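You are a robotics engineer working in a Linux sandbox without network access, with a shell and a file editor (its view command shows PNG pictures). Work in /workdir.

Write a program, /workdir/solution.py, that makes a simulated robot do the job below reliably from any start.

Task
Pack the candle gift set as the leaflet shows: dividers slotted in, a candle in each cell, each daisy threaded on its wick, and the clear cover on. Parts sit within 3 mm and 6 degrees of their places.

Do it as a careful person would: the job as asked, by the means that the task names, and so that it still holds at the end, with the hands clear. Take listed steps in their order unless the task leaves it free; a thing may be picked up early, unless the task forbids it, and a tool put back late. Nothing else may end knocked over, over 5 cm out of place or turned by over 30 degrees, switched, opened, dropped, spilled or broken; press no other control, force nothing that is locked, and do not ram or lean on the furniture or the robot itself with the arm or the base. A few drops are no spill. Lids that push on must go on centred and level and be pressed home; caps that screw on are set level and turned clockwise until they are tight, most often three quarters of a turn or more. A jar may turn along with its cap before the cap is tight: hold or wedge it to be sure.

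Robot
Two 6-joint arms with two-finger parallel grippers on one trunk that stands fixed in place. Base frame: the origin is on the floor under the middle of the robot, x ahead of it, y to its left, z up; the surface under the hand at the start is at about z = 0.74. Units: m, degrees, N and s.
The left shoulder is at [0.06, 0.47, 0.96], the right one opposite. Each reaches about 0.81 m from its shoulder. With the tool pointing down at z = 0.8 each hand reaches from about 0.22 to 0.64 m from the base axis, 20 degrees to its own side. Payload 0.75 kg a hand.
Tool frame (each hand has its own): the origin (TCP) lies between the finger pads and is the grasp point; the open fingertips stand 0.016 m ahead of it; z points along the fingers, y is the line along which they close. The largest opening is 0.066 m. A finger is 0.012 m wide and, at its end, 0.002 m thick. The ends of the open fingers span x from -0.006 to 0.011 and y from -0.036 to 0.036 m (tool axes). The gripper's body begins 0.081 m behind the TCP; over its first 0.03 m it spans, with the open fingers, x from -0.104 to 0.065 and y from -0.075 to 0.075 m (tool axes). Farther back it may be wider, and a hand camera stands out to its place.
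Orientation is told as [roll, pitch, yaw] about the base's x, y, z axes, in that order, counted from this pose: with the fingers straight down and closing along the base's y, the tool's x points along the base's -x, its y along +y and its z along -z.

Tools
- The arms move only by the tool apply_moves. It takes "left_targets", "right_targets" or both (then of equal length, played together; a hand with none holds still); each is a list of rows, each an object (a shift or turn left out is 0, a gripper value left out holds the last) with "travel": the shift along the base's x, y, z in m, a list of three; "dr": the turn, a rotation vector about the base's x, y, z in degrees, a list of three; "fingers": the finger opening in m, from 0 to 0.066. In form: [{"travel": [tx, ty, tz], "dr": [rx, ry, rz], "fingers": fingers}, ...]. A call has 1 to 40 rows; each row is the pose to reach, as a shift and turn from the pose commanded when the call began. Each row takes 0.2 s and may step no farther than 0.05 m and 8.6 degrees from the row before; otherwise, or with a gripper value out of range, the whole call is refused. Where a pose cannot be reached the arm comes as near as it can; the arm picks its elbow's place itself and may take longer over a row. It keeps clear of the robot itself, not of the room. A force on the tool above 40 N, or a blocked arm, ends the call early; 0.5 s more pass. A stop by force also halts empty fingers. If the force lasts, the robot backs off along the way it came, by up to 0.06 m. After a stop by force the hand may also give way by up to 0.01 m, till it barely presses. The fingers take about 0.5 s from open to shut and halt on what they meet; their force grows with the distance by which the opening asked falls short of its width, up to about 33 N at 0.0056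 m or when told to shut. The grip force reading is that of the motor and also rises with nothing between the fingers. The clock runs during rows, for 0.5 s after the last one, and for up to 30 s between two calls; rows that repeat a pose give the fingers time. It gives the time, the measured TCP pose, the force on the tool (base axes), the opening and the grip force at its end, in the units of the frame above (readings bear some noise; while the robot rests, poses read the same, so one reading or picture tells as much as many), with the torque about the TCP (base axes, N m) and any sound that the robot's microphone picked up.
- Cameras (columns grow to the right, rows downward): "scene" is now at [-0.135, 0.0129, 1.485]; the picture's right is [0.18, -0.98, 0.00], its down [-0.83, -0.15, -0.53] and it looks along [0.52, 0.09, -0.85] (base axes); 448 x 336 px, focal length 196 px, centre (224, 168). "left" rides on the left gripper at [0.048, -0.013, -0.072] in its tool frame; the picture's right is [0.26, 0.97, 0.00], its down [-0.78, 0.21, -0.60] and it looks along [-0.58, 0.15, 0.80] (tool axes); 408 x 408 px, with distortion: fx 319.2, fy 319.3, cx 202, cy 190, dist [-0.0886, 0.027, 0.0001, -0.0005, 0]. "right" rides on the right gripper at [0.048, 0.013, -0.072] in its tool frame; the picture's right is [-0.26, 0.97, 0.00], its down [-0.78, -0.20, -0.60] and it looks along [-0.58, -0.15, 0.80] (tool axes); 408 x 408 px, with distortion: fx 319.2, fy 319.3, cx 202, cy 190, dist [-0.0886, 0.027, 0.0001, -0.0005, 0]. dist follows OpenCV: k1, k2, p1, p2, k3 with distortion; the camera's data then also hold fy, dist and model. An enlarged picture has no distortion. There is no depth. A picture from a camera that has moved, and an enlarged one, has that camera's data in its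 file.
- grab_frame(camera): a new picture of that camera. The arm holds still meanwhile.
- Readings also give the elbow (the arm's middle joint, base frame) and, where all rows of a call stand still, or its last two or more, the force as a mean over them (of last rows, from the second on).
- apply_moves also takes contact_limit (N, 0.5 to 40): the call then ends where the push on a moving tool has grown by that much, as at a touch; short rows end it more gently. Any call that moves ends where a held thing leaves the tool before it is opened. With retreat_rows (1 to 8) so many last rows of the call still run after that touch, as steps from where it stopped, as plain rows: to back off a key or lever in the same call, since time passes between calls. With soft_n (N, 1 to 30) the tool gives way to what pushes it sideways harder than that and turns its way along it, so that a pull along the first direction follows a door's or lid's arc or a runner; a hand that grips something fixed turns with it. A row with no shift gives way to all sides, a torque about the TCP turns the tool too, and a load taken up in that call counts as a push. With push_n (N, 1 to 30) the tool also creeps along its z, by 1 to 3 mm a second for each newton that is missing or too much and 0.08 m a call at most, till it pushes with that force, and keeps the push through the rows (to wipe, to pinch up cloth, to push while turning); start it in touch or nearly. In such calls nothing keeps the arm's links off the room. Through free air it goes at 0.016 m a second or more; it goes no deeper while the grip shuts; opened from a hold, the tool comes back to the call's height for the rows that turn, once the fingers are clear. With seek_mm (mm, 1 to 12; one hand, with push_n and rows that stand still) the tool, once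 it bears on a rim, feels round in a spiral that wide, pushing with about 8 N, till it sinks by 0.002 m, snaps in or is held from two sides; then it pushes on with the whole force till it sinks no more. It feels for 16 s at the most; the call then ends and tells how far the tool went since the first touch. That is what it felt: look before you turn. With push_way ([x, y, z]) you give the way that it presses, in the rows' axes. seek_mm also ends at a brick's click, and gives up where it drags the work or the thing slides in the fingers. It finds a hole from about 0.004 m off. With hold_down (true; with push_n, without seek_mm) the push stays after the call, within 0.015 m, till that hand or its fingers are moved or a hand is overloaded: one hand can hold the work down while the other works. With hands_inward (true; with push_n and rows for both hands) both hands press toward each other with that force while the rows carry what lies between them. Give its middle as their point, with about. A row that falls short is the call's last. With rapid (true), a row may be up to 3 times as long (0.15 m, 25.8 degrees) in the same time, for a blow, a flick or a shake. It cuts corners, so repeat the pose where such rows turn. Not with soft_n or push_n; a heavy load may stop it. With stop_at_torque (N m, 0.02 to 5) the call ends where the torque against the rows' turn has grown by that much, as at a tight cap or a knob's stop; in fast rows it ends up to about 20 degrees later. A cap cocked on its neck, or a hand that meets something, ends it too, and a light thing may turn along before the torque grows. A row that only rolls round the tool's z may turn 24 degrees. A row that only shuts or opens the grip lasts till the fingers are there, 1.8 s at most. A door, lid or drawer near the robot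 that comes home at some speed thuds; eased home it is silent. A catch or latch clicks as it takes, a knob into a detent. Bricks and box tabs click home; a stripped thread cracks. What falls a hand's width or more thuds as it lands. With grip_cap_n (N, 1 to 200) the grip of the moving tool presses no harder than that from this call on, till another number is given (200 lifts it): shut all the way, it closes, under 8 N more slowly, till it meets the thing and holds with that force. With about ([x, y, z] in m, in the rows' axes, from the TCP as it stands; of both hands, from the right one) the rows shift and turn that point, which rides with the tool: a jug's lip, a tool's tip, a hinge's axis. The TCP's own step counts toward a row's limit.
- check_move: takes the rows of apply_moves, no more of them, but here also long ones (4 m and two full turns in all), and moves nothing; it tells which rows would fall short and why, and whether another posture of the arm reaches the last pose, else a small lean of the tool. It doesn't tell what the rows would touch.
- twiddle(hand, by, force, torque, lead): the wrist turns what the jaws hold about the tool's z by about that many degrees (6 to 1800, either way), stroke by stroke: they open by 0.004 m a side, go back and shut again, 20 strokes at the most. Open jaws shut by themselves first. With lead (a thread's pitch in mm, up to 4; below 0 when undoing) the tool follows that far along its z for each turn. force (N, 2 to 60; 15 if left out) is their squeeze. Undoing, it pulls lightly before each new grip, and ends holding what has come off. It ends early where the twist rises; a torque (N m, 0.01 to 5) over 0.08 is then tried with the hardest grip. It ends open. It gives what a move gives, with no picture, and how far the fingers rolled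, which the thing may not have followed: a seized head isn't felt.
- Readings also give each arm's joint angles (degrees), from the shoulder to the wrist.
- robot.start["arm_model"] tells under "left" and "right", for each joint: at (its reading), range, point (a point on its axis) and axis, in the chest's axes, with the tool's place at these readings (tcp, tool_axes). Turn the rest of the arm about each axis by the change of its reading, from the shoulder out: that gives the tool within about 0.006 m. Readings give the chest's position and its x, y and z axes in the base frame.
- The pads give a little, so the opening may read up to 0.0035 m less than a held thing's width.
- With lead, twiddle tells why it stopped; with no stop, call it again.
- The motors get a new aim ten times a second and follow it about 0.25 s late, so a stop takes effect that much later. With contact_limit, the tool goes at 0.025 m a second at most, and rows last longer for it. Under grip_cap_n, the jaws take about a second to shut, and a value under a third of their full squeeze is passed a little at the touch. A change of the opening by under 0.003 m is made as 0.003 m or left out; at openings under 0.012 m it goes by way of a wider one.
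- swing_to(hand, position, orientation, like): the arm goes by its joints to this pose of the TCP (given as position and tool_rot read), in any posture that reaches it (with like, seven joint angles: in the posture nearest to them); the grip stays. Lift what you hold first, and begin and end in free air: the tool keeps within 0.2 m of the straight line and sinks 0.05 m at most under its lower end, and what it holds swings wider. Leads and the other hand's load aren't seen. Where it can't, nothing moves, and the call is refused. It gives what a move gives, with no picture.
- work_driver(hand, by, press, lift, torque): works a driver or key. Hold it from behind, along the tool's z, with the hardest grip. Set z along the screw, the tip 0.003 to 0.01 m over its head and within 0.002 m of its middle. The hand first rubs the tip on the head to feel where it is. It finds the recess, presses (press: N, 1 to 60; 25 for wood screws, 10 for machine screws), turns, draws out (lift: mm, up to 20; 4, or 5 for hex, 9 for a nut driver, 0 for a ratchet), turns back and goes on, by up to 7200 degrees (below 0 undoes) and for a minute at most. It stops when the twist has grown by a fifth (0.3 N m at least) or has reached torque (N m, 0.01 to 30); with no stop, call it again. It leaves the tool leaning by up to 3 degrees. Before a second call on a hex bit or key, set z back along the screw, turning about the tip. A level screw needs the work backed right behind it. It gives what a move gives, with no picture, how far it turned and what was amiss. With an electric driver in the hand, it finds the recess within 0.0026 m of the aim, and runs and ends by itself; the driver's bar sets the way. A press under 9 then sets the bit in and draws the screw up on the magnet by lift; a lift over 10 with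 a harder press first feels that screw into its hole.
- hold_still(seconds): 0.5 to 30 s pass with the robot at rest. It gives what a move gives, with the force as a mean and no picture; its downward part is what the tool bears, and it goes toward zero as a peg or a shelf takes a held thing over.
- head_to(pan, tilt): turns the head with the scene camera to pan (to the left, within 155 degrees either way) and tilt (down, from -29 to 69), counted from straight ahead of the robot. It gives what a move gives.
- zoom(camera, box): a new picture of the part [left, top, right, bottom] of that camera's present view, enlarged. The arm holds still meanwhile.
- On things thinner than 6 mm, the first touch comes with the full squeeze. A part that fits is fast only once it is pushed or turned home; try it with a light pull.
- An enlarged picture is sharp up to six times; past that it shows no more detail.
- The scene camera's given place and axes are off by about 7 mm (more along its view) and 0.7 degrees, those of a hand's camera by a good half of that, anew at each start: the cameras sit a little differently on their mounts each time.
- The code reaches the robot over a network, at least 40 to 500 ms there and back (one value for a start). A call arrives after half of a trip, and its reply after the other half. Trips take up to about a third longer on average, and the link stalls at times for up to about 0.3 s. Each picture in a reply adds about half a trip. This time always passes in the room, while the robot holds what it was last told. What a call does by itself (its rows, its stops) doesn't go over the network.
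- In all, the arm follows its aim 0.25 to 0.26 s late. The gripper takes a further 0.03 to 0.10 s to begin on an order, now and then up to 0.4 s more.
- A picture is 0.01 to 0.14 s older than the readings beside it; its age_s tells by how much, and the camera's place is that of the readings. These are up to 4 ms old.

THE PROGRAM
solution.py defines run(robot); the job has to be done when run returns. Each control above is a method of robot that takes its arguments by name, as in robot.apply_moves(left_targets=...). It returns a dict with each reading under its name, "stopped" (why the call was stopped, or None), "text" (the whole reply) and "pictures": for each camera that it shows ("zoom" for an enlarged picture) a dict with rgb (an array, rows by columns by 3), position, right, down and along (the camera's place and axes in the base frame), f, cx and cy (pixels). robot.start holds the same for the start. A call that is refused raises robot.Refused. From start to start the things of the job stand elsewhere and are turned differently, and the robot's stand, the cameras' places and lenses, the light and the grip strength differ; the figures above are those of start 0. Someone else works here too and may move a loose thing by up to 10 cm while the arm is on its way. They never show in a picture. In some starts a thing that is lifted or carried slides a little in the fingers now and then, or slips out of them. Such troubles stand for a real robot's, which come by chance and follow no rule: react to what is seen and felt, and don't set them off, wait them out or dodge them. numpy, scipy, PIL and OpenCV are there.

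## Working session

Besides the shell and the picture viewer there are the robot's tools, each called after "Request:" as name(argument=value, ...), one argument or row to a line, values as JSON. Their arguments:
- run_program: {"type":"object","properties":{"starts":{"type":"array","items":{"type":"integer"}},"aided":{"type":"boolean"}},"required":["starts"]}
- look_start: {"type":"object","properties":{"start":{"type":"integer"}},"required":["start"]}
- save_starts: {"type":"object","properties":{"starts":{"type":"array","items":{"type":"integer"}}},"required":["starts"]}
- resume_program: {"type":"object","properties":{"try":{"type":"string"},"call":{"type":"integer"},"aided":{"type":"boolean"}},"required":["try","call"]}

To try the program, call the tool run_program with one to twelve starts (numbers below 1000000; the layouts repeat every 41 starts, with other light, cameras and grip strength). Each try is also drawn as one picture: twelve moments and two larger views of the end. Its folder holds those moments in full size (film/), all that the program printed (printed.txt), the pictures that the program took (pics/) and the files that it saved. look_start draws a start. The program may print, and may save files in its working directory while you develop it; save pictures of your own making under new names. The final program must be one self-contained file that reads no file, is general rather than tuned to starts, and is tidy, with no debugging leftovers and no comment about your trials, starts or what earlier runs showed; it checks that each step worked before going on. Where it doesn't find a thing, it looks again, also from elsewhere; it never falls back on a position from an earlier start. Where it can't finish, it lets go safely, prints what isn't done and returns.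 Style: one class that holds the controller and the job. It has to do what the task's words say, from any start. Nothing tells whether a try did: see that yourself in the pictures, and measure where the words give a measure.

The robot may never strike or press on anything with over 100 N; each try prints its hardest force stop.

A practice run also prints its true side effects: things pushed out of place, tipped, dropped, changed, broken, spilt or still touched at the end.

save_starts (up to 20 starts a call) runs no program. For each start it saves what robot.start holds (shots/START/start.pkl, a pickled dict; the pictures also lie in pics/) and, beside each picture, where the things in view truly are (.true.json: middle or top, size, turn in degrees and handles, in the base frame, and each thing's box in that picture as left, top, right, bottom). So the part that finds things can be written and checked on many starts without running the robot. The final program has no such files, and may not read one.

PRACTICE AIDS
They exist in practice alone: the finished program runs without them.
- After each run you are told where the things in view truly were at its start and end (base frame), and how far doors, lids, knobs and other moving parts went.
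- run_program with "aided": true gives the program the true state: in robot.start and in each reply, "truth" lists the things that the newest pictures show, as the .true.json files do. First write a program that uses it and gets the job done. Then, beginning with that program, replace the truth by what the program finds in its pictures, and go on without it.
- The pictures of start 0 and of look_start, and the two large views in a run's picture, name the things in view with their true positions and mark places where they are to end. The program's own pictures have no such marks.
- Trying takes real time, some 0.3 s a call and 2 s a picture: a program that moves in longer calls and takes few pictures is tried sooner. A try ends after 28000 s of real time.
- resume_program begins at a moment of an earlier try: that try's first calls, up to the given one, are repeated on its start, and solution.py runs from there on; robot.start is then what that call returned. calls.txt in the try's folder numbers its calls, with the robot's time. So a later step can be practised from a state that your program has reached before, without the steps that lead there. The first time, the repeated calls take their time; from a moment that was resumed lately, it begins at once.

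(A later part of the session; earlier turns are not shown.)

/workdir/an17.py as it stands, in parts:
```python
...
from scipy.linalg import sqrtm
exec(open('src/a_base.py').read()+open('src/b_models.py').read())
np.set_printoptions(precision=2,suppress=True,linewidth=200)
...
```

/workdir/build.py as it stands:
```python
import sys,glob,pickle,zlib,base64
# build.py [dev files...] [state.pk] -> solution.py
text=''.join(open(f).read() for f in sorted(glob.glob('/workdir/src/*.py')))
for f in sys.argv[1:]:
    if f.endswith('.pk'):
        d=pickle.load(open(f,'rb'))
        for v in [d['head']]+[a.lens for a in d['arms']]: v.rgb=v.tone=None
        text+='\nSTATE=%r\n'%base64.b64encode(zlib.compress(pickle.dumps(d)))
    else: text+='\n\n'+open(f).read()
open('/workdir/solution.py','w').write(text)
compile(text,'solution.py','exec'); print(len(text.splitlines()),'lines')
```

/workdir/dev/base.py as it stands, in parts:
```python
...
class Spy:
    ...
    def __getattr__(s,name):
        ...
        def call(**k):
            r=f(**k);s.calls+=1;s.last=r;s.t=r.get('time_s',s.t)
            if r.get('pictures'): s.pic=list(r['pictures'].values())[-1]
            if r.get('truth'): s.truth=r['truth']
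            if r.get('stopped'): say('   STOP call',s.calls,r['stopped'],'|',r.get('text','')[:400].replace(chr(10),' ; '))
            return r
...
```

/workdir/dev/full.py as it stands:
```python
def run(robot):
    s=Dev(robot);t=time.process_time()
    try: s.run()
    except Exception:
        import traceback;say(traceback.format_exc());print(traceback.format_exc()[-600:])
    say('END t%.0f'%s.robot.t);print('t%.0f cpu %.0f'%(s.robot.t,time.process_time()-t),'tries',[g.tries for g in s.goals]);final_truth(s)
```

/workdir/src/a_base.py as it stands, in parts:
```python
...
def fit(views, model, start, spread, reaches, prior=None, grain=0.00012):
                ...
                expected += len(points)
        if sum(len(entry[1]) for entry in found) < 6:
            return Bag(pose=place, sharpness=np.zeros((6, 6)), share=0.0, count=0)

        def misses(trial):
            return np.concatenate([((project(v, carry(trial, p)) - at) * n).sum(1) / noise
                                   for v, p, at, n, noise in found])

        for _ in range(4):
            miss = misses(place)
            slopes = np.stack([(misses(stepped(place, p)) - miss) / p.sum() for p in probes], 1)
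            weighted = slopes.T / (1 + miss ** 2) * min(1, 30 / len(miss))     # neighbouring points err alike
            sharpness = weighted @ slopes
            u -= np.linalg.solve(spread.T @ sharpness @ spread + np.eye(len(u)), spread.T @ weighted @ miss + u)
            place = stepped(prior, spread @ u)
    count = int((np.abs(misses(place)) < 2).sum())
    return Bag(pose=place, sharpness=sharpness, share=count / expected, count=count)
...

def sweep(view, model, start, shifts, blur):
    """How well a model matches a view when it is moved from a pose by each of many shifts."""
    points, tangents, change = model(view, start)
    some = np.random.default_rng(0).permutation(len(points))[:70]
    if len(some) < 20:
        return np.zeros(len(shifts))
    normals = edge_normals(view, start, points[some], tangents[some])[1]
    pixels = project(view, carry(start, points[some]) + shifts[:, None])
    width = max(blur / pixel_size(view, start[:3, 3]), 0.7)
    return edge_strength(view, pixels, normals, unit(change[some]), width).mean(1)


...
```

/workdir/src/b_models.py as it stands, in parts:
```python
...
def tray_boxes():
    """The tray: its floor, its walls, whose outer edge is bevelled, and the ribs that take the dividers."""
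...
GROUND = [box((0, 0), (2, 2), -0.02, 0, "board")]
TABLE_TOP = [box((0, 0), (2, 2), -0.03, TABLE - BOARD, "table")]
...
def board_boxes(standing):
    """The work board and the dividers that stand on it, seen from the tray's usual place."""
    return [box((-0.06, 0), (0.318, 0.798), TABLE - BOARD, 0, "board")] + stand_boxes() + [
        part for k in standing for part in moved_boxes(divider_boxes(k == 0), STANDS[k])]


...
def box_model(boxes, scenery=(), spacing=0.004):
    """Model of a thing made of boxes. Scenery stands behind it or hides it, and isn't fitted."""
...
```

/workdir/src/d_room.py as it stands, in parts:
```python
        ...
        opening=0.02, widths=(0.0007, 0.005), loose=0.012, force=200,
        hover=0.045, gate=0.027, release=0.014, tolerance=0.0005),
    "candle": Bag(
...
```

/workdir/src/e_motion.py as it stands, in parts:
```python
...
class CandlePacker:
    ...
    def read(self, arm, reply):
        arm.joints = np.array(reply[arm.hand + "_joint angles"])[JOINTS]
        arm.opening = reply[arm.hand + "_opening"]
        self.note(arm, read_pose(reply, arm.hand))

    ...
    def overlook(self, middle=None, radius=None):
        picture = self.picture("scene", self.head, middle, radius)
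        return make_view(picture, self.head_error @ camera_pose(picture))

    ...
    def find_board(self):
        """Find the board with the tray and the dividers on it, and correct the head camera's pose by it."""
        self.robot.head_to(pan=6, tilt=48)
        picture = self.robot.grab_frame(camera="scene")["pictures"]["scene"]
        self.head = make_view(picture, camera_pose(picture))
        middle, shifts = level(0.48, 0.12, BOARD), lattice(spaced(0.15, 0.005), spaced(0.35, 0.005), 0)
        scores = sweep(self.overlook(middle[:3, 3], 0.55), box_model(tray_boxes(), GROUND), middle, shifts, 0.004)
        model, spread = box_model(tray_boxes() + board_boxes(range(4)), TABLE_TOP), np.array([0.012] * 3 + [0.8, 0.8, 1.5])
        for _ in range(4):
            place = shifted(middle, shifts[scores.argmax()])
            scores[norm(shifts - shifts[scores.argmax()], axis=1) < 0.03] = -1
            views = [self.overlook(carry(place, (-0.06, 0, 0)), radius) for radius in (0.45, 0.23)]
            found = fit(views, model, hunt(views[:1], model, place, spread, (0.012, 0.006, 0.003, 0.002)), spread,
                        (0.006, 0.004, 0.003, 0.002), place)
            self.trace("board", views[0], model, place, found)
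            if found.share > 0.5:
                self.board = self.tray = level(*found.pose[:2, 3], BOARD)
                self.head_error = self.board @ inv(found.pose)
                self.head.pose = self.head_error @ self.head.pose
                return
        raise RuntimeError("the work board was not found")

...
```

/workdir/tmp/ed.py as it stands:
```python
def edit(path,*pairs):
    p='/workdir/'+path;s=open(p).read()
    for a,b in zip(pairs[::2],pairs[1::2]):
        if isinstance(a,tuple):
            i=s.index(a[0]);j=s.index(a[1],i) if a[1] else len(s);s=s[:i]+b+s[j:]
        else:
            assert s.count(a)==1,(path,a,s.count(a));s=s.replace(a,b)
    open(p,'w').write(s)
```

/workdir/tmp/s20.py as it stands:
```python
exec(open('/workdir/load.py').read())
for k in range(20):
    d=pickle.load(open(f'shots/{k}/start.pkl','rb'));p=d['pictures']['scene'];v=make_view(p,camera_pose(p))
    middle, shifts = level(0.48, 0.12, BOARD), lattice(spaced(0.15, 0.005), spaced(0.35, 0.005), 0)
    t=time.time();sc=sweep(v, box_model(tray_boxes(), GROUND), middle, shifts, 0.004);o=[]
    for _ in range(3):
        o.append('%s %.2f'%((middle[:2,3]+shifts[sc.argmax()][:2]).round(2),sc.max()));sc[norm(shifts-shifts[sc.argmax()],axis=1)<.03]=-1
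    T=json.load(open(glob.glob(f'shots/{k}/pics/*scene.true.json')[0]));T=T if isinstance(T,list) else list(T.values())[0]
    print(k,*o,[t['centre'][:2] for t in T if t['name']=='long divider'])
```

```bash
cd /workdir; sed -i "s/T=T if isinstance(T,list) else list(T.values())\[0\]/T=T if isinstance(T,list) else [x for x in T.values() if isinstance(x,list) and x and isinstance(x[0],dict)][0]/" tmp/s20.py; python3 tmp/s20.py
```

```text
0 [0.52 0.1 ] 0.45 [0.51 0.07] 0.39 [0.51 0.03] 0.35 [[0.406, 0.08]]
1 [0.5  0.18] 0.50 [0.5  0.15] 0.46 [0.5  0.11] 0.41 [[0.406, 0.18]]
2 [0.46 0.23] 0.45 [0.46 0.19] 0.40 [0.46 0.27] 0.37 [[0.356, 0.23]]
3 [0.52 0.15] 0.40 [0.51 0.18] 0.31 [0.52 0.21] 0.29 [[0.406, 0.13]]
4 [0.53 0.2 ] 0.46 [0.53 0.14] 0.44 [0.53 0.17] 0.41 [[0.406, 0.18]]
5 [0.51 0.28] 0.43 [0.51 0.32] 0.39 [0.51 0.22] 0.34 [[0.406, 0.28]]
6 [0.5  0.19] 0.50 [0.5  0.23] 0.43 [0.5  0.13] 0.38 [[0.406, 0.18]]
7 [0.5  0.11] 0.40 [0.5  0.15] 0.34 [0.62 0.05] 0.28 [[0.406, 0.13]]
8 [0.52 0.14] 0.40 [0.52 0.18] 0.39 [0.52 0.11] 0.36 [[0.406, 0.18]]
9 [0.5  0.18] 0.35 [0.5  0.23] 0.32 [0.51 0.15] 0.29 [[0.406, 0.18]]
10 [0.51 0.01] 0.44 [0.51 0.07] 0.43 [0.52 0.04] 0.30 [[0.406, 0.08]]
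11 [0.51 0.08] 0.48 [0.51 0.03] 0.43 [0.51 0.11] 0.35 [[0.406, 0.08]]
12 [0.5 0.2] 0.53 [0.5  0.23] 0.44 [0.5  0.16] 0.43 [[0.406, 0.18]]
13 [0.51 0.16] 0.51 [0.51 0.12] 0.42 [0.51 0.21] 0.37 [[0.406, 0.18]]
14 [0.51 0.17] 0.45 [0.51 0.13] 0.39 [0.51 0.08] 0.35 [[0.406, 0.18]]
15 [0.52 0.19] 0.51 [0.52 0.12] 0.39 [0.52 0.15] 0.39 [[0.406, 0.18]]
16 [0.49 0.09] 0.51 [0.49 0.01] 0.40 [0.49 0.12] 0.39 [[0.406, 0.08]]
17 [0.5  0.07] 0.41 [0.5 0.1] 0.38 [0.5  0.04] 0.37 [[0.406, 0.08]]
18 [0.51 0.18] 0.49 [0.51 0.15] 0.40 [0.5  0.12] 0.33 [[0.406, 0.18]]
19 [0.5  0.07] 0.43 [0.5 0.1] 0.40 [0.5  0.03] 0.33 [[0.406, 0.08]]
```

```bash
cd /workdir; python3 - <<'EOF'
exec(open('/workdir/tmp/ed.py').read())
edit('src/a_base.py','def sweep(view, model, start, shifts, blur):','def sweep(view, model, start, shifts, blur, count=70):','permutation(len(points))[:70]','permutation(len(points))[:count]')
edit('src/e_motion.py',('        scores = sweep(self.overlook(middle[:3, 3], 0.55)','        for _ in range(4):'),'''        model, spread = box_model(tray_boxes() + board_boxes(range(4)), TABLE_TOP), np.array([0.012] * 3 + [0.8, 0.8, 1.5])
        scores = sweep(self.overlook(middle[:3, 3], 0.6), model, middle, shifts, 0.004, 500)
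''')
edit('tmp/s20.py','box_model(tray_boxes(), GROUND), middle, shifts, 0.004)','box_model(tray_boxes() + board_boxes(range(4)), TABLE_TOP), middle, shifts, 0.004,500)','print(k,*o,','print(k,round(time.time()-t,1),*o,')
EOF
python3 tmp/s20.py
```

```text
0 0.7 [0.52 0.09] 0.31 [0.51 0.06] 0.18 [0.52 0.17] 0.18 [[0.406, 0.08]]
1 0.5 [0.5  0.18] 0.26 [0.5  0.14] 0.20 [0.5  0.22] 0.19 [[0.406, 0.18]]
2 0.5 [0.46 0.23] 0.32 [0.46 0.19] 0.25 [0.46 0.26] 0.23 [[0.356, 0.23]]
3 0.5 [0.52 0.15] 0.34 [0.52 0.18] 0.25 [0.52 0.22] 0.23 [[0.406, 0.13]]
4 0.8 [0.53 0.18] 0.32 [0.53 0.21] 0.23 [0.53 0.15] 0.23 [[0.406, 0.18]]
5 0.5 [0.51 0.28] 0.36 [0.51 0.32] 0.22 [0.51 0.25] 0.20 [[0.406, 0.28]]
6 0.5 [0.5  0.19] 0.32 [0.5  0.23] 0.22 [0.5  0.12] 0.21 [[0.406, 0.18]]
7 0.5 [0.5  0.11] 0.28 [0.5  0.14] 0.25 [0.5  0.18] 0.21 [[0.406, 0.13]]
8 0.7 [0.52 0.18] 0.29 [0.52 0.13] 0.20 [0.52 0.21] 0.19 [[0.406, 0.18]]
9 0.5 [0.51 0.18] 0.24 [0.51 0.26] 0.21 [0.5  0.21] 0.19 [[0.406, 0.18]]
10 0.5 [0.51 0.07] 0.32 [0.51 0.04] 0.26 [0.51 0.13] 0.23 [[0.406, 0.08]]
11 0.5 [0.51 0.07] 0.32 [0.51 0.03] 0.23 [ 0.51 -0.  ] 0.21 [[0.406, 0.08]]
12 0.7 [0.5  0.18] 0.36 [0.5  0.22] 0.25 [0.5  0.14] 0.25 [[0.406, 0.18]]
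13 0.5 [0.51 0.16] 0.36 [0.51 0.2 ] 0.26 [0.51 0.13] 0.25 [[0.406, 0.18]]
14 0.5 [0.51 0.17] 0.30 [0.51 0.22] 0.25 [0.51 0.13] 0.21 [[0.406, 0.18]]
15 0.5 [0.52 0.19] 0.34 [0.52 0.22] 0.23 [0.52 0.26] 0.22 [[0.406, 0.18]]
16 0.7 [0.49 0.09] 0.29 [0.49 0.01] 0.22 [0.49 0.13] 0.21 [[0.406, 0.08]]
17 0.5 [0.5  0.07] 0.30 [0.5 0.1] 0.22 [0.5  0.14] 0.21 [[0.406, 0.08]]
18 0.5 [0.51 0.18] 0.30 [0.51 0.13] 0.23 [0.51 0.22] 0.21 [[0.406, 0.18]]
19 0.5 [0.5  0.08] 0.28 [0.5 0. ] 0.20 [0.5  0.15] 0.19 [[0.406, 0.08]]
```

```bash
cd /workdir; sed -i 's/hover=0.045, gate=0.027, release=0.014/hover=0.05, gate=0.037, release=0.014/' src/d_room.py; python3 - <<'EOF'
exec(open('/workdir/tmp/ed.py').read())
edit('dev/base.py',"r.get('text','')[:400].replace(chr(10),' ; '))","[(k,v) for k,v in r.items() if 'opening' in k or 'sound' in k or 'grip' in k])")
open('/workdir/score.py','w').write('''import sys,glob,pickle,re,numpy as np
for run in sorted(glob.glob('/workdir/runs/%s*'%sys.argv[1])):
    log=open(run+'/log.txt').read();o=[]
    try: T=pickle.load(open(run+'/final.pk','rb'))
    except Exception: T=[]
    ld=[t for t in T if t['name']=='long divider'];sd=[t for t in T if t['name']=='short divider']
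    if len(sd)==3 and ld:
        c=np.mean([t['centre'] for t in sd+ld],0);P=np.array(sorted([t['centre'] for t in sd],key=lambda p:p[1]));a=np.arctan2(P[0,0]-P[2,0],P[2,1]-P[0,1])
        R=np.array([[np.cos(a),-np.sin(a)],[np.sin(a),np.cos(a)]])
        for kind,z in (('candle',.0175),('daisy',.0365)):
            e=[]
            for t in T:
                if kind in t['name']:
                    p=(np.array(t['centre'])-c)[:2]@R;q=np.array([np.sign(p[0])*.031,np.clip(np.round((p[1]-.031)/.062),-2,1)*.062+.031])
                    e.append('%.1f%s'%(1e3*np.linalg.norm(p-q),'!' if abs(t['centre'][2]-c[2]-z)>.002 or t['tilt']>3 else ''))
            o.append(kind+' '+' '.join(e))
        o+=['cover %s %s t%s'%(((np.array(t['centre'])-c)*1e3).round(1),round((t['yaw']-np.degrees(a)+45)%90-45,1),t['tilt']) for t in T if 'cover' in t['name']]
        o.append('div z%s'%[int(t['centre'][2]*1e3+.5)-771 for t in ld+sd])
    print(run.split('/')[-1],re.findall(r'END t\\d+',log),'STOP',log.count('STOP'),'LOST',log.count('LOST'),'FAILED',re.findall(r'FAILED (\\w+)',log));print('    ',' | '.join(o))
''')
EOF
python3 build.py dev/base.py dev/full.py
```

```text
1621 lines
```

Request:
run_program(
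  starts=[0,6,19,17],
  aided=true,
)

```text
start 0: the program ran to its end; ended at 1134 s after 595 calls; force stops 0; side effects: none; picture: runs/032_start0/film.png
truly, at the start (base frame, m): long divider middle [0.406, 0.08, 0.766], turned -90.0 degrees; short divider middle [0.365, 0.235, 0.766], turned -90.0 degrees; short divider middle [0.365, 0.08, 0.766], turned -90.0 degrees; short divider middle [0.365, -0.075, 0.766], turned -90.0 degrees; ivory tulip candle middle [0.314, -0.01, 0.783], turned 86.0 degrees; ivory tulip candle middle [0.572, -0.118, 0.783], turned 153.0 degrees; teal wax daisy middle [0.329, 0.226, 0.753], turned -74.0 degrees; ivory tulip candle middle [0.577, -0.304, 0.783], turned -73.0 degrees; pink wax daisy middle [0.297, 0.124, 0.753], turned -70.0 degrees; lilac tulip candle middle [0.517, -0.196, 0.783], turned 176.0 degrees; lilac tulip candle middle [0.364, -0.242, 0.783], turned -2.0 degrees; ivory tulip candle middle [0.424, -0.302, 0.783], turned 12.0 degrees; ivory tulip candle middle [0.485, -0.099, 0.783], turned 77.0 degrees; teal wax daisy middle [0.398, 0.279, 0.753], turned 143.0 degrees; ivory tulip candle middle [0.605, -0.203, 0.783], turned -89.0 degrees; orange wax daisy middle [0.304, -0.179, 0.753], turned 47.0 degrees
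truly, at the end (base frame, m): long divider middle [0.514, 0.08, 0.771], turned -90.0 degrees; short divider middle [0.513, 0.08, 0.771], turned 0.0 degrees; short divider middle [0.514, 0.018, 0.771], turned 0.0 degrees; short divider middle [0.514, 0.142, 0.771], turned 0.0 degrees; ivory tulip candle middle [0.546, 0.112, 0.788], turned 105.0 degrees; orange wax daisy middle [0.545, 0.172, 0.807], turned -159.0 degrees; ivory tulip candle middle [0.483, 0.049, 0.788], turned 166.0 degrees; teal wax daisy middle [0.483, 0.05, 0.807], turned -74.0 degrees; ivory tulip candle middle [0.545, 0.172, 0.788], turned -15.0 degrees; pink wax daisy middle [0.545, 0.049, 0.807], turned -92.0 degrees; lilac tulip candle middle [0.483, 0.172, 0.788], turned -135.0 degrees; lilac tulip candle middle [0.544, -0.013, 0.788], turned -29.0 degrees; ivory tulip candle middle [0.546, 0.048, 0.788], turned -98.0 degrees; pink wax daisy middle [0.482, 0.112, 0.807], turned -127.0 degrees; ivory tulip candle middle [0.482, -0.013, 0.788], turned 75.0 degrees; teal wax daisy middle [0.407, 0.269, 0.753], turned 126.0 degrees
Stopped: a daisy could not be brought to its place
Not packed: teal daisy, ribbon cover
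t1124 cpu 149 tries [0, 0, 0, 0, 2, 0, 1, 0, 0, 0, 0, 0, 0, 0, 0, 5, 0, 0, 0]

start 6: the program ran to its end; ended at 733 s after 502 calls; force stops 0; side effects: none; picture: runs/032_start6/film.png
truly, at the start (base frame, m): long divider middle [0.406, 0.18, 0.766], turned -90.0 degrees; short divider middle [0.365, 0.335, 0.766], turned -90.0 degrees; short divider middle [0.365, 0.18, 0.766], turned -90.0 degrees; short divider middle [0.365, 0.025, 0.766], turned -90.0 degrees; ivory tulip candle middle [0.567, -0.036, 0.783], turned 87.0 degrees; orange wax daisy middle [0.288, 0.327, 0.751], turned 93.0 degrees; ivory tulip candle middle [0.503, -0.096, 0.783], turned -165.0 degrees; teal wax daisy middle [0.411, 0.389, 0.753], turned 176.0 degrees; ivory tulip candle middle [0.638, -0.249, 0.759], turned -148.0 degrees; pink wax daisy middle [0.331, -0.041, 0.753], turned -25.0 degrees; lilac tulip candle middle [0.404, -0.195, 0.783], turned -2.0 degrees; lilac tulip candle middle [0.406, -0.111, 0.783], turned -51.0 degrees; ivory tulip candle middle [0.605, -0.109, 0.783], turned 147.0 degrees; pink wax daisy middle [0.305, 0.192, 0.753], turned -54.0 degrees; ivory tulip candle middle [0.41, -0.033, 0.783], turned -68.0 degrees; teal wax daisy middle [0.337, -0.124, 0.753], turned 131.0 degrees
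truly, at the end (base frame, m): long divider middle [0.513, 0.18, 0.771], turned -90.0 degrees; short divider middle [0.513, 0.242, 0.771], turned 0.0 degrees; short divider middle [0.512, 0.118, 0.771], turned 0.0 degrees; short divider middle [0.513, 0.18, 0.771], turned 0.0 degrees; ivory tulip candle middle [0.543, 0.149, 0.788], turned 74.0 degrees; orange wax daisy middle [0.288, 0.327, 0.751], turned 93.0 degrees; ivory tulip candle middle [0.543, 0.21, 0.788], turned -166.0 degrees; teal wax daisy middle [0.482, 0.149, 0.807], turned 72.0 degrees; ivory tulip candle middle [0.543, 0.273, 0.788], turned 105.0 degrees; pink wax daisy middle [0.482, 0.212, 0.807], turned 20.0 degrees; lilac tulip candle middle [0.482, 0.273, 0.788], turned 29.0 degrees; lilac tulip candle middle [0.544, 0.087, 0.788], turned -28.0 degrees; ivory tulip candle middle [0.481, 0.212, 0.788], turned -165.0 degrees; pink wax daisy middle [0.543, 0.149, 0.807], turned -57.0 degrees; ivory tulip candle middle [0.483, 0.148, 0.788], turned -60.0 degrees; teal wax daisy middle [0.543, 0.209, 0.807], turned 160.0 degrees
Stopped: a daisy could not be brought to its place
Not packed: orange daisy, ribbon cover
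t729 cpu 129 tries [0, 0, 0, 0, 0, 0, 0, 0, 0, 0, 0, 0, 0, 0, 0, 0, 0, 5, 0]

start 19: the program ran to its end; ended at 1062 s after 663 calls; force stops 0; side effects: none; picture: runs/032_start19/film.png
truly, at the start (base frame, m): long divider middle [0.406, 0.08, 0.766], turned -90.0 degrees; short divider middle [0.365, 0.235, 0.766], turned -90.0 degrees; short divider middle [0.365, 0.08, 0.766], turned -90.0 degrees; short divider middle [0.365, -0.075, 0.766], turned -90.0 degrees; ivory tulip candle middle [0.611, -0.313, 0.783], turned -14.0 degrees; orange wax daisy middle [0.397, 0.295, 0.753], turned 64.0 degrees; ivory tulip candle middle [0.651, -0.205, 0.773], turned -97.0 degrees; ivory tulip candle middle [0.537, -0.285, 0.783], turned 133.0 degrees; pink wax daisy middle [0.333, -0.216, 0.753], turned 168.0 degrees; lilac tulip candle middle [0.306, -0.121, 0.783], turned 180.0 degrees; lilac tulip candle middle [0.538, -0.177, 0.783], turned 87.0 degrees; ivory tulip candle middle [0.406, -0.286, 0.783], turned 6.0 degrees; pink wax daisy middle [0.322, 0.254, 0.753], turned 142.0 degrees; ivory tulip candle middle [0.473, -0.107, 0.783], turned -136.0 degrees; teal wax daisy middle [0.301, 0.007, 0.753], turned -67.0 degrees; ivory tulip candle middle [0.434, -0.224, 0.783], turned -16.0 degrees
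truly, at the end (base frame, m): long divider middle [0.513, 0.08, 0.771], turned 90.0 degrees; short divider middle [0.514, 0.08, 0.771], turned 0.0 degrees; short divider middle [0.513, 0.018, 0.771], turned 0.0 degrees; short divider middle [0.514, 0.142, 0.771], turned 0.0 degrees; ivory tulip candle middle [0.611, -0.313, 0.783], turned -14.0 degrees; orange wax daisy middle [0.397, 0.295, 0.753], turned 64.0 degrees; ivory tulip candle middle [0.651, -0.205, 0.773], turned -97.0 degrees; teal wax daisy middle [0.523, 0.305, 0.753], turned -101.0 degrees; ivory tulip candle middle [0.537, -0.285, 0.783], turned 133.0 degrees; pink wax daisy middle [0.333, -0.216, 0.753], turned 168.0 degrees; lilac tulip candle middle [0.306, -0.121, 0.783], turned 180.0 degrees; lilac tulip candle middle [0.481, 0.173, 0.788], turned 135.0 degrees; ivory tulip candle middle [0.406, -0.286, 0.783], turned 6.0 degrees; pink wax daisy middle [0.322, 0.254, 0.753], turned 142.0 degrees; ivory tulip candle middle [0.544, 0.048, 0.788], turned -121.0 degrees; teal wax daisy middle [0.301, 0.007, 0.753], turned -67.0 degrees
Stopped: a candle could not be brought to its place
Not packed: lilac candle, ivory candle, ivory candle, ivory candle, ivor
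t1048 cpu 473 tries [0, 0, 0, 0, 5, 5, 0, 5, 5, 5, 5, 0, 0, 0, 0, 0, 0, 0, 0]

start 17: the program ran to its end; ended at 512 s after 288 calls; force stops 0; side effects: none; picture: runs/032_start17/film.png
truly, at the start (base frame, m): long divider middle [0.406, 0.08, 0.766], turned -90.0 degrees; short divider middle [0.365, 0.235, 0.766], turned -90.0 degrees; short divider middle [0.365, 0.08, 0.766], turned -90.0 degrees; short divider middle [0.365, -0.075, 0.766], turned -90.0 degrees; ivory tulip candle middle [0.578, -0.12, 0.783], turned -90.0 degrees; orange wax daisy middle [0.299, 0.088, 0.753], turned -163.0 degrees; ivory tulip candle middle [0.61, -0.218, 0.783], turned 38.0 degrees; teal wax daisy middle [0.487, 0.247, 0.753], turned 31.0 degrees; ivory tulip candle middle [0.649, -0.243, 0.758], turned -43.0 degrees; pink wax daisy middle [0.404, 0.249, 0.753], turned -1.0 degrees; lilac tulip candle middle [0.389, -0.199, 0.783], turned 22.0 degrees; lilac tulip candle middle [0.472, -0.154, 0.783], turned 28.0 degrees; ivory tulip candle middle [0.514, -0.367, 0.758], turned -138.0 degrees; ivory tulip candle middle [0.309, -0.196, 0.783], turned -4.0 degrees; teal wax daisy middle [0.287, 0.04, 0.751], turned 4.0 degrees; ivory tulip candle middle [0.407, -0.282, 0.783], turned 100.0 degrees
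truly, at the end (base frame, m): long divider middle [0.51, 0.083, 0.771], turned -90.0 degrees; short divider middle [0.51, 0.083, 0.771], turned 0.0 degrees; short divider middle [0.51, 0.021, 0.771], turned 0.0 degrees; short divider middle [0.511, 0.145, 0.771], turned 0.0 degrees; ivory tulip candle middle [0.477, -0.011, 0.788], turned -74.0 degrees; orange wax daisy middle [0.299, 0.088, 0.753], turned -163.0 degrees; ivory tulip candle middle [0.54, 0.049, 0.788], turned 1.0 degrees; teal wax daisy middle [0.487, 0.247, 0.753], turned 31.0 degrees; ivory tulip candle middle [0.649, -0.243, 0.758], turned -43.0 degrees; pink wax daisy middle [0.404, 0.249, 0.753], turned -1.0 degrees; lilac tulip candle middle [0.389, -0.199, 0.783], turned 22.0 degrees; lilac tulip candle middle [0.54, -0.011, 0.788], turned 41.0 degrees; ivory tulip candle middle [0.33, -0.046, 0.768], turned 38.0 degrees; pink wax daisy middle [0.541, 0.257, 0.753], turned -20.0 degrees; ivory tulip candle middle [0.479, 0.052, 0.788], turned 44.0 degrees; teal wax daisy middle [0.287, 0.04, 0.751], turned 4.0 degrees
Stopped: the tray was not found
Not packed: ivory candle, ivory candle, lilac candle, orange daisy, pink
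t511 cpu 93 tries [0, 0, 0, 0, 0, 0, 0, 0, 0, 1, 0, 0, 0, 0, 0, 0, 0, 0, 0]
```

```bash
cd /workdir; python3 score.py 032
```

```text
032_start0 ['END t1124'] STOP 0 LOST 0 FAILED ['candle', 'candle', 'candle', 'daisy', 'daisy', 'daisy', 'daisy', 'daisy']
     candle 1.6 0.2 1.0 1.0 0.8 1.6 0.8 | daisy 1.0 1.0 0.3 1.3 122.3! | div z[0, 0, 0, 0]
032_start17 ['END t511'] STOP 2 LOST 1 FAILED ['candle']
     candle 2.0 2.9 256.8! 209.3! 0.9 152.9! 0.3 2.5 | daisy 182.4! 105.2! 192.4! 103.2! 71.1! 81.3! | div z[0, 0, 0, 0]
032_start19 ['END t1048'] STOP 1 LOST 1 FAILED ['candle', 'candle', 'candle', 'candle', 'candle', 'candle', 'candle', 'candle', 'candle', 'candle', 'candle', 'candle', 'candle', 'candle', 'candle', 'candle', 'candle', 'candle', 'candle', 'candle', 'candle', 'candle', 'candle', 'candle', 'candle', 'candle', 'candle', 'candle', 'candle', 'candle']
     candle 307.2! 219.7! 271.8! 206.4! 2.3 283.6! 0.8 212.5! | daisy 251.9! 180.3! 181.8! 173.5! 149.2! 134.1! | div z[0, 0, 0, 0]
032_start6 ['END t729'] STOP 0 LOST 0 FAILED ['daisy', 'daisy', 'daisy', 'daisy', 'daisy']
     candle 0.6 1.2 1.5 0.6 1.0 1.3 2.0 | daisy 201.8! 0.6 0.8 0.6 2.0 | div z[0, 0, 0, 0]
```

```bash
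cd /workdir; ls; wc -l src/*.py dev/*.py; cat src/g_job.py
```

```text
an1.py
an10.py
an11.py
an12.py
an13.py
an14.py
an15.py
an16.py
an17.py
an18.py
an19.py
an2.py
an3.py
an4.py
an5.py
an6.py
an7.py
an8.py
an9.py
build.py
cal1.py
dev
fing.py
geo.py
geo1.py
geo2.py
geo3.py
kin.py
lib0.py
load.py
mont.py
pics
pk.py
plot.py
runs
score.py
shots
show.py
solution.py
src
start0
t14.py
t15.py
t16.py
t17.py
t18.py
tmp
vis.py
  324 src/a_base.py
  292 src/b_models.py
  137 src/c_arms.py
  135 src/d_room.py
  234 src/e_motion.py
  171 src/f_find.py
  247 src/g_job.py
   71 dev/base.py
   10 dev/div.py
    6 dev/full.py
    7 dev/go_on.py
    9 dev/t19.py
   23 dev/t20.py
   11 dev/t22.py
   21 dev/t24.py
    7 dev/t25.py
   11 dev/t26.py
    4 dev/t28.py
 1720 total

    # ------------------------------------------------------------------------ picking up

    def place_of(self, goal):
        return stepped(goal.base.thing.pose, (0, 0, WAX, 0, 0, 0)) if goal.base else self.tray @ goal.place

    def put_pose(self, arm, thing, grasp, end, least=0.0):
        kind = KINDS[thing.kind]
        tools = [twisted(shifted(end, max(kind.release, 0) * UP), spin) @ grasp for spin in kind.spins]
        return best_pose(arm, tools, kind.loose, self.obstacles(thing), kind.hover, least)

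    def plan(self, arms, thing, start, end):
        """The best arm and grasp to take a thing from one pose to another."""
        kind, points, plans = KINDS[thing.kind], self.obstacles(thing), []
        for arm, grasp in product(arms, kind.grasps):
            put = self.put_pose(arm, thing, grasp, end)
            pick = put and best_pose(arm, [twisted(start, spin) @ grasp for spin in kind.spins], kind.opening, points, 0.045)
            if pick:
                plans.append(Bag(arm=arm, thing=thing, grasp=inv(start) @ pick.tool, end=end,
                                 merit=pick.merit + put.merit - 4e-5 * (180 - tilt_of(grasp))))
        return max(plans, key=lambda plan: plan.merit, default=None)

    def free_spots(self, thing, arms):
        """Free places on the board that the arms reach, the best first and well apart."""
        spots = carry(self.board, lattice(np.arange(-0.195, 0.07, 0.015), np.arange(-0.375, 0.38, 0.015), 0))
        room = norm(spots[:, None, :2] - self.obstacles(thing)[:, :2], axis=2).min(1)
        ranges = np.array([norm(spots - arm.shoulder, axis=1) for arm in arms])
        merit = np.minimum(room, 0.045) - 0.3 * np.abs(ranges - np.clip(ranges, 0.5, 0.6)).sum(0) - 0.01 * ranges.max(0)
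        chosen = []
        for k in np.argsort(-merit):
            if room[k] > 0.028 and self.ground(spots[k]) == BOARD and all(norm(spots[k] - spot) > 0.03 for spot in chosen):
                chosen.append(spots[k])
        return chosen[:8]

    def relay(self, thing, end):
        """A plan to set a thing down where, and in such a way that, it can then be taken to its place."""
        fetcher = min(self.arms, key=lambda arm: norm(thing.pose[:3, 3] - arm.shoulder))
        placer = min(self.arms, key=lambda arm: norm(end[:3, 3] - arm.shoulder))
        spots = self.free_spots(thing, (fetcher, placer)) if thing.kind in ("candle", "daisy") else []
        for spot in map(pose, spots):
            plan = self.plan([fetcher], thing, thing.pose, spot)
            if plan and self.plan([placer], thing, spot, end):
                return plan
        for spot in spots[:3] if thing.kind == "candle" and tilt_of(thing.pose) > 30 else ():
            for swing in (0, 30, -30, 60, -60):
                rest = shifted(lying(heading(fetcher.shoulder - spot) + swing), spot)
                if plan := self.plan([fetcher], thing, thing.pose, rest):
                    return plan
        return None

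    def holds(self, arm):
        """Whether the hand still holds its thing; one that has slipped out is forgotten."""
        if arm.held and not KINDS[arm.held.kind].widths[0] < arm.opening < KINDS[arm.held.kind].widths[1]:
            self.trace("LOST", arm, arm.tool)
            arm.held = None
        return arm.held is not None

    def withdraw(self, arm, opening):
        self.grip(arm, opening)
        self.straight(arm, shifted(arm.tool, 0.02 * UP))
        self.straight(arm, raised(arm, stepped(arm.tool, (0, 0, -0.03, 0, 0, 0)), 0), fingers=WIDE)

    def pick(self, plan):
        """Look at a thing from just short of the grasp, take it and lift it."""
        arm, thing, kind = plan.arm, plan.thing, KINDS[plan.thing.kind]
        self.park(self.other(arm))
        for _ in range(3):
            before = thing.pose
            if not self.travel(arm, raised(arm, stepped(before @ plan.grasp, (0, 0, -0.05, 0, 0, 0)), 0), WIDE):
                return False
            middle = carry(before, kind.middle)
            if not (self.locate([self.look(arm, middle, kind.radius)], thing, 0.005) or self.locate([self.look(arm)], thing, 0.015)):
                return False
            thing.pose = untwisted(thing.pose, before) if len(kind.spins) > 2 else thing.pose
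            if norm(carry(thing.pose, kind.middle) - middle) < 0.006 and norm(step_between(before, thing.pose)[3:]) < 8:
                break
            if not (plan := self.plan([arm], thing, thing.pose, plan.end)):
                return False
        else:
            return False
        tool = thing.pose @ plan.grasp
        arrived = self.straight(arm, tool, 0.012, kind.opening) and norm((arm.tool - tool)[:3, 3]) < 0.007
        self.trace("at grasp", arm, tool)
        if arrived:
            self.grip(arm, 0, grip_cap_n=kind.force)
            self.trace("gripped", arm, tool)
            thing.in_hand, arm.held = inv(arm.tool) @ thing.pose, thing
            thing.in_hand[1, 3] -= carry(thing.in_hand, plan.grasp[:3, 3])[1]
        if not self.holds(arm):
            self.withdraw(arm, kind.opening)
            return False
        self.straight(arm, shifted(arm.tool, 0.03 * UP))
        self.trace("lifted", arm, shifted(tool, 0.03 * UP))
        return self.holds(arm)

    # ------------------------------------------------------------------------ putting down

    def sight(self, arm, end, goal):
        """Bring the held thing over its place, and look at both."""
        thing, kind = arm.held, KINDS[arm.held.kind]
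        put = self.put_pose(arm, thing, inv(thing.in_hand), end, -0.003)
        if put is None:
            return False
        hover = shifted(put.tool, kind.hover * UP)
        if goal and goal.base:      # the wick has to show beside the daisy
            hover = raised(arm, shifted(put.tool, end[:3, 3] - carry(put.tool, (0.018, 0, 0.068))), 0)
        if not (self.travel(arm, hover) and self.holds(arm)):
            return False
        self.trace("hover", arm, hover)
        view = self.look(arm)
        if goal is None:
            self.locate_held(arm, [view])
            return True
        if not goal.base:
            return self.locate_tray(view) and self.locate_held(arm, [view] + self.side_views(arm, goal))
        if not self.locate_held(arm, [view]):
            return False
        self.locate_tray(view)
        hide_points(view, carry(thing.pose, kind.cloud))
        return self.locate([view], goal.base.thing, 0.002, packed=True)

    def side_views(self, arm, goal):
        """The hand's own camera sees too little of a divider or of the cover."""
        return self.watch(arm) if goal and goal.colour in ("card", "ribbon") else []

    def line_up(self, arm, end, goal):
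        """Hold the thing just above its place, and look whether it is truly there."""
        thing, kind = arm.held, KINDS[arm.held.kind]
        tolerance = kind.tolerance if goal or thing.colour == "card" else 0.003
        for _ in range(4):
            gate = shifted(matching(end, thing), kind.gate * UP)
            if not (self.approach(arm, gate @ inv(thing.in_hand), thing.in_hand[:3, 3], tolerance) and self.holds(arm)):
                return False
            self.trace("gate", arm, gate @ inv(thing.in_hand))
            self.locate_held(arm, [self.look(arm)] + self.side_views(arm, goal))
            miss = step_between(gate, thing.pose)
            self.trace("lined", (miss * [1e3, 1e3, 1e3, 1, 1, 1]).round(1))
            if np.abs(miss[:2]).max() < tolerance + 0.0007 and norm(miss[3:5]) < 2.5:
                return True
        return False

    def deliver(self, arm, end, goal=None):
        """Put the held thing in its goal, or down on the board, and tell whether it was let go."""
        thing, kind = arm.held, KINDS[arm.held.kind]
        if not self.sight(arm, end, goal):
            return False
        end, release = (self.place_of(goal), kind.release) if goal else (end, min(kind.release, 0))
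        if not self.line_up(arm, end, goal):
            return False
        self.sink(arm, (thing.pose - end)[2, 3] - release)
        if not self.holds(arm):
            return False
        self.trace("sunk", arm, shifted(arm.tool, (end - thing.pose)[:3, 3]))
        if views := self.side_views(arm, goal):
            self.locate_held(arm, [self.look(arm)] + views)
        proud = (carry(thing.pose, kind.cloud) - carry(matching(end, thing), kind.cloud))[:, 2].max()
        self.trace("seated", (step_between(matching(end, thing), thing.pose) * [1e3, 1e3, 1e3, 1, 1, 1]).round(1))
        if proud > max(release, 0) + 0.0045:
            self.straight(arm, shifted(arm.tool, kind.hover * UP))
            return False
        arm.held = None
        self.withdraw(arm, kind.loose)
        return True

    def confirm(self, arm, goal, thing):
        """Look at a thing that was let go, and count it as packed if it sits in its place."""
        view, released = self.look(arm), thing.pose
        self.locate_tray(view)
        if goal.base:
            base = copied(view)
            hide_points(base, carry(self.place_of(goal), KINDS[thing.kind].cloud))
            self.locate([base], goal.base.thing, 0.002, packed=True)
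        thing.pose = place = matching(self.place_of(goal), thing)
        seen = self.locate([view] + self.side_views(arm, goal), thing, 0.002, 0.45, packed=True)
        miss = step_between(place, thing.pose)
        self.trace("confirm", seen, (miss * [1e3, 1e3, 1e3, 1, 1, 1]).round(1))
        if seen and np.abs(miss[:3]).max() < 0.0025:
            goal.thing = thing
        elif not seen:
            thing.pose = released
        return goal.thing is thing

    # ------------------------------------------------------------------------ the whole job

    def advance(self, goal):
        """Make one move toward a goal: a thing goes to its place, or to a spot from which it can."""
        end = self.place_of(goal)
        things = [thing for thing in self.things if (thing.kind, thing.colour) == (goal.kind, goal.colour) and not self.packed(thing)]
        things.sort(key=lambda thing: (tilt_of(thing.pose) > 10, norm((thing.pose - end)[:3, 3])))
        shift = goal.tries // 2 % max(len(things), 1)
        for thing in things[shift:] + things[:shift]:
            direct = self.plan(self.arms, thing, thing.pose, end)
            plan = direct or self.relay(thing, end)
            if plan:
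                break
        else:
            return False
        arm = plan.arm
        self.trace("plan", goal.kind, goal.colour, arm.hand, "direct" if direct else "relay", grid_of(self.board, thing.pose[:3, 3]), round(tilt_of(thing.pose)))
        if not self.pick(plan):
            return False
        source = thing.pose
        for attempt in range(4):
            if self.deliver(arm, self.place_of(goal), goal) if direct else self.deliver(arm, plan.end):
                return not direct or self.confirm(arm, goal, thing)
            if not self.holds(arm):
                return False
            if attempt == 1:
                self.find_tray()
        if not any(self.holds(arm) and self.deliver(arm, source) for _ in range(2)) and self.holds(arm):
            raise RuntimeError(f"the {thing.kind} could not be put down")
        return False

    def pack(self):
        for _ in range(MOVES):
            goals = [goal for goal in self.goals if not goal.thing]
            if not goals:
                return
            goal = min((goal for goal in goals if goal.kind == goals[0].kind), key=lambda goal: goal.tries)
            if goal.tries >= TRIES:
                raise RuntimeError(f"a {goal.kind} could not be brought to its place")
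            self.trace("move")
            if not self.advance(goal):
                self.trace("FAILED", goal.kind, goal.colour, goal.tries)
                goal.tries += 1
                self.survey()

    def run(self):
        try:
            for arm in self.arms:
                self.swing_aside(arm)
            self.find_board()
            for arm in self.arms:
                self.learn_arm(arm)
                self.park(arm)
            self.survey()
            self.pack()
        except (RuntimeError, self.robot.Refused) as trouble:
            print("Stopped:", trouble)
        for arm in self.arms if self.board is not None else ():
            self.park(arm)
        undone = [f"{goal.colour} {goal.kind}" for goal in self.goals if not goal.thing]
        print("Not packed: " + ", ".join(undone)[:60] if undone else "The gift set is packed.")


def run(robot):
    CandlePacker(robot).run()
```

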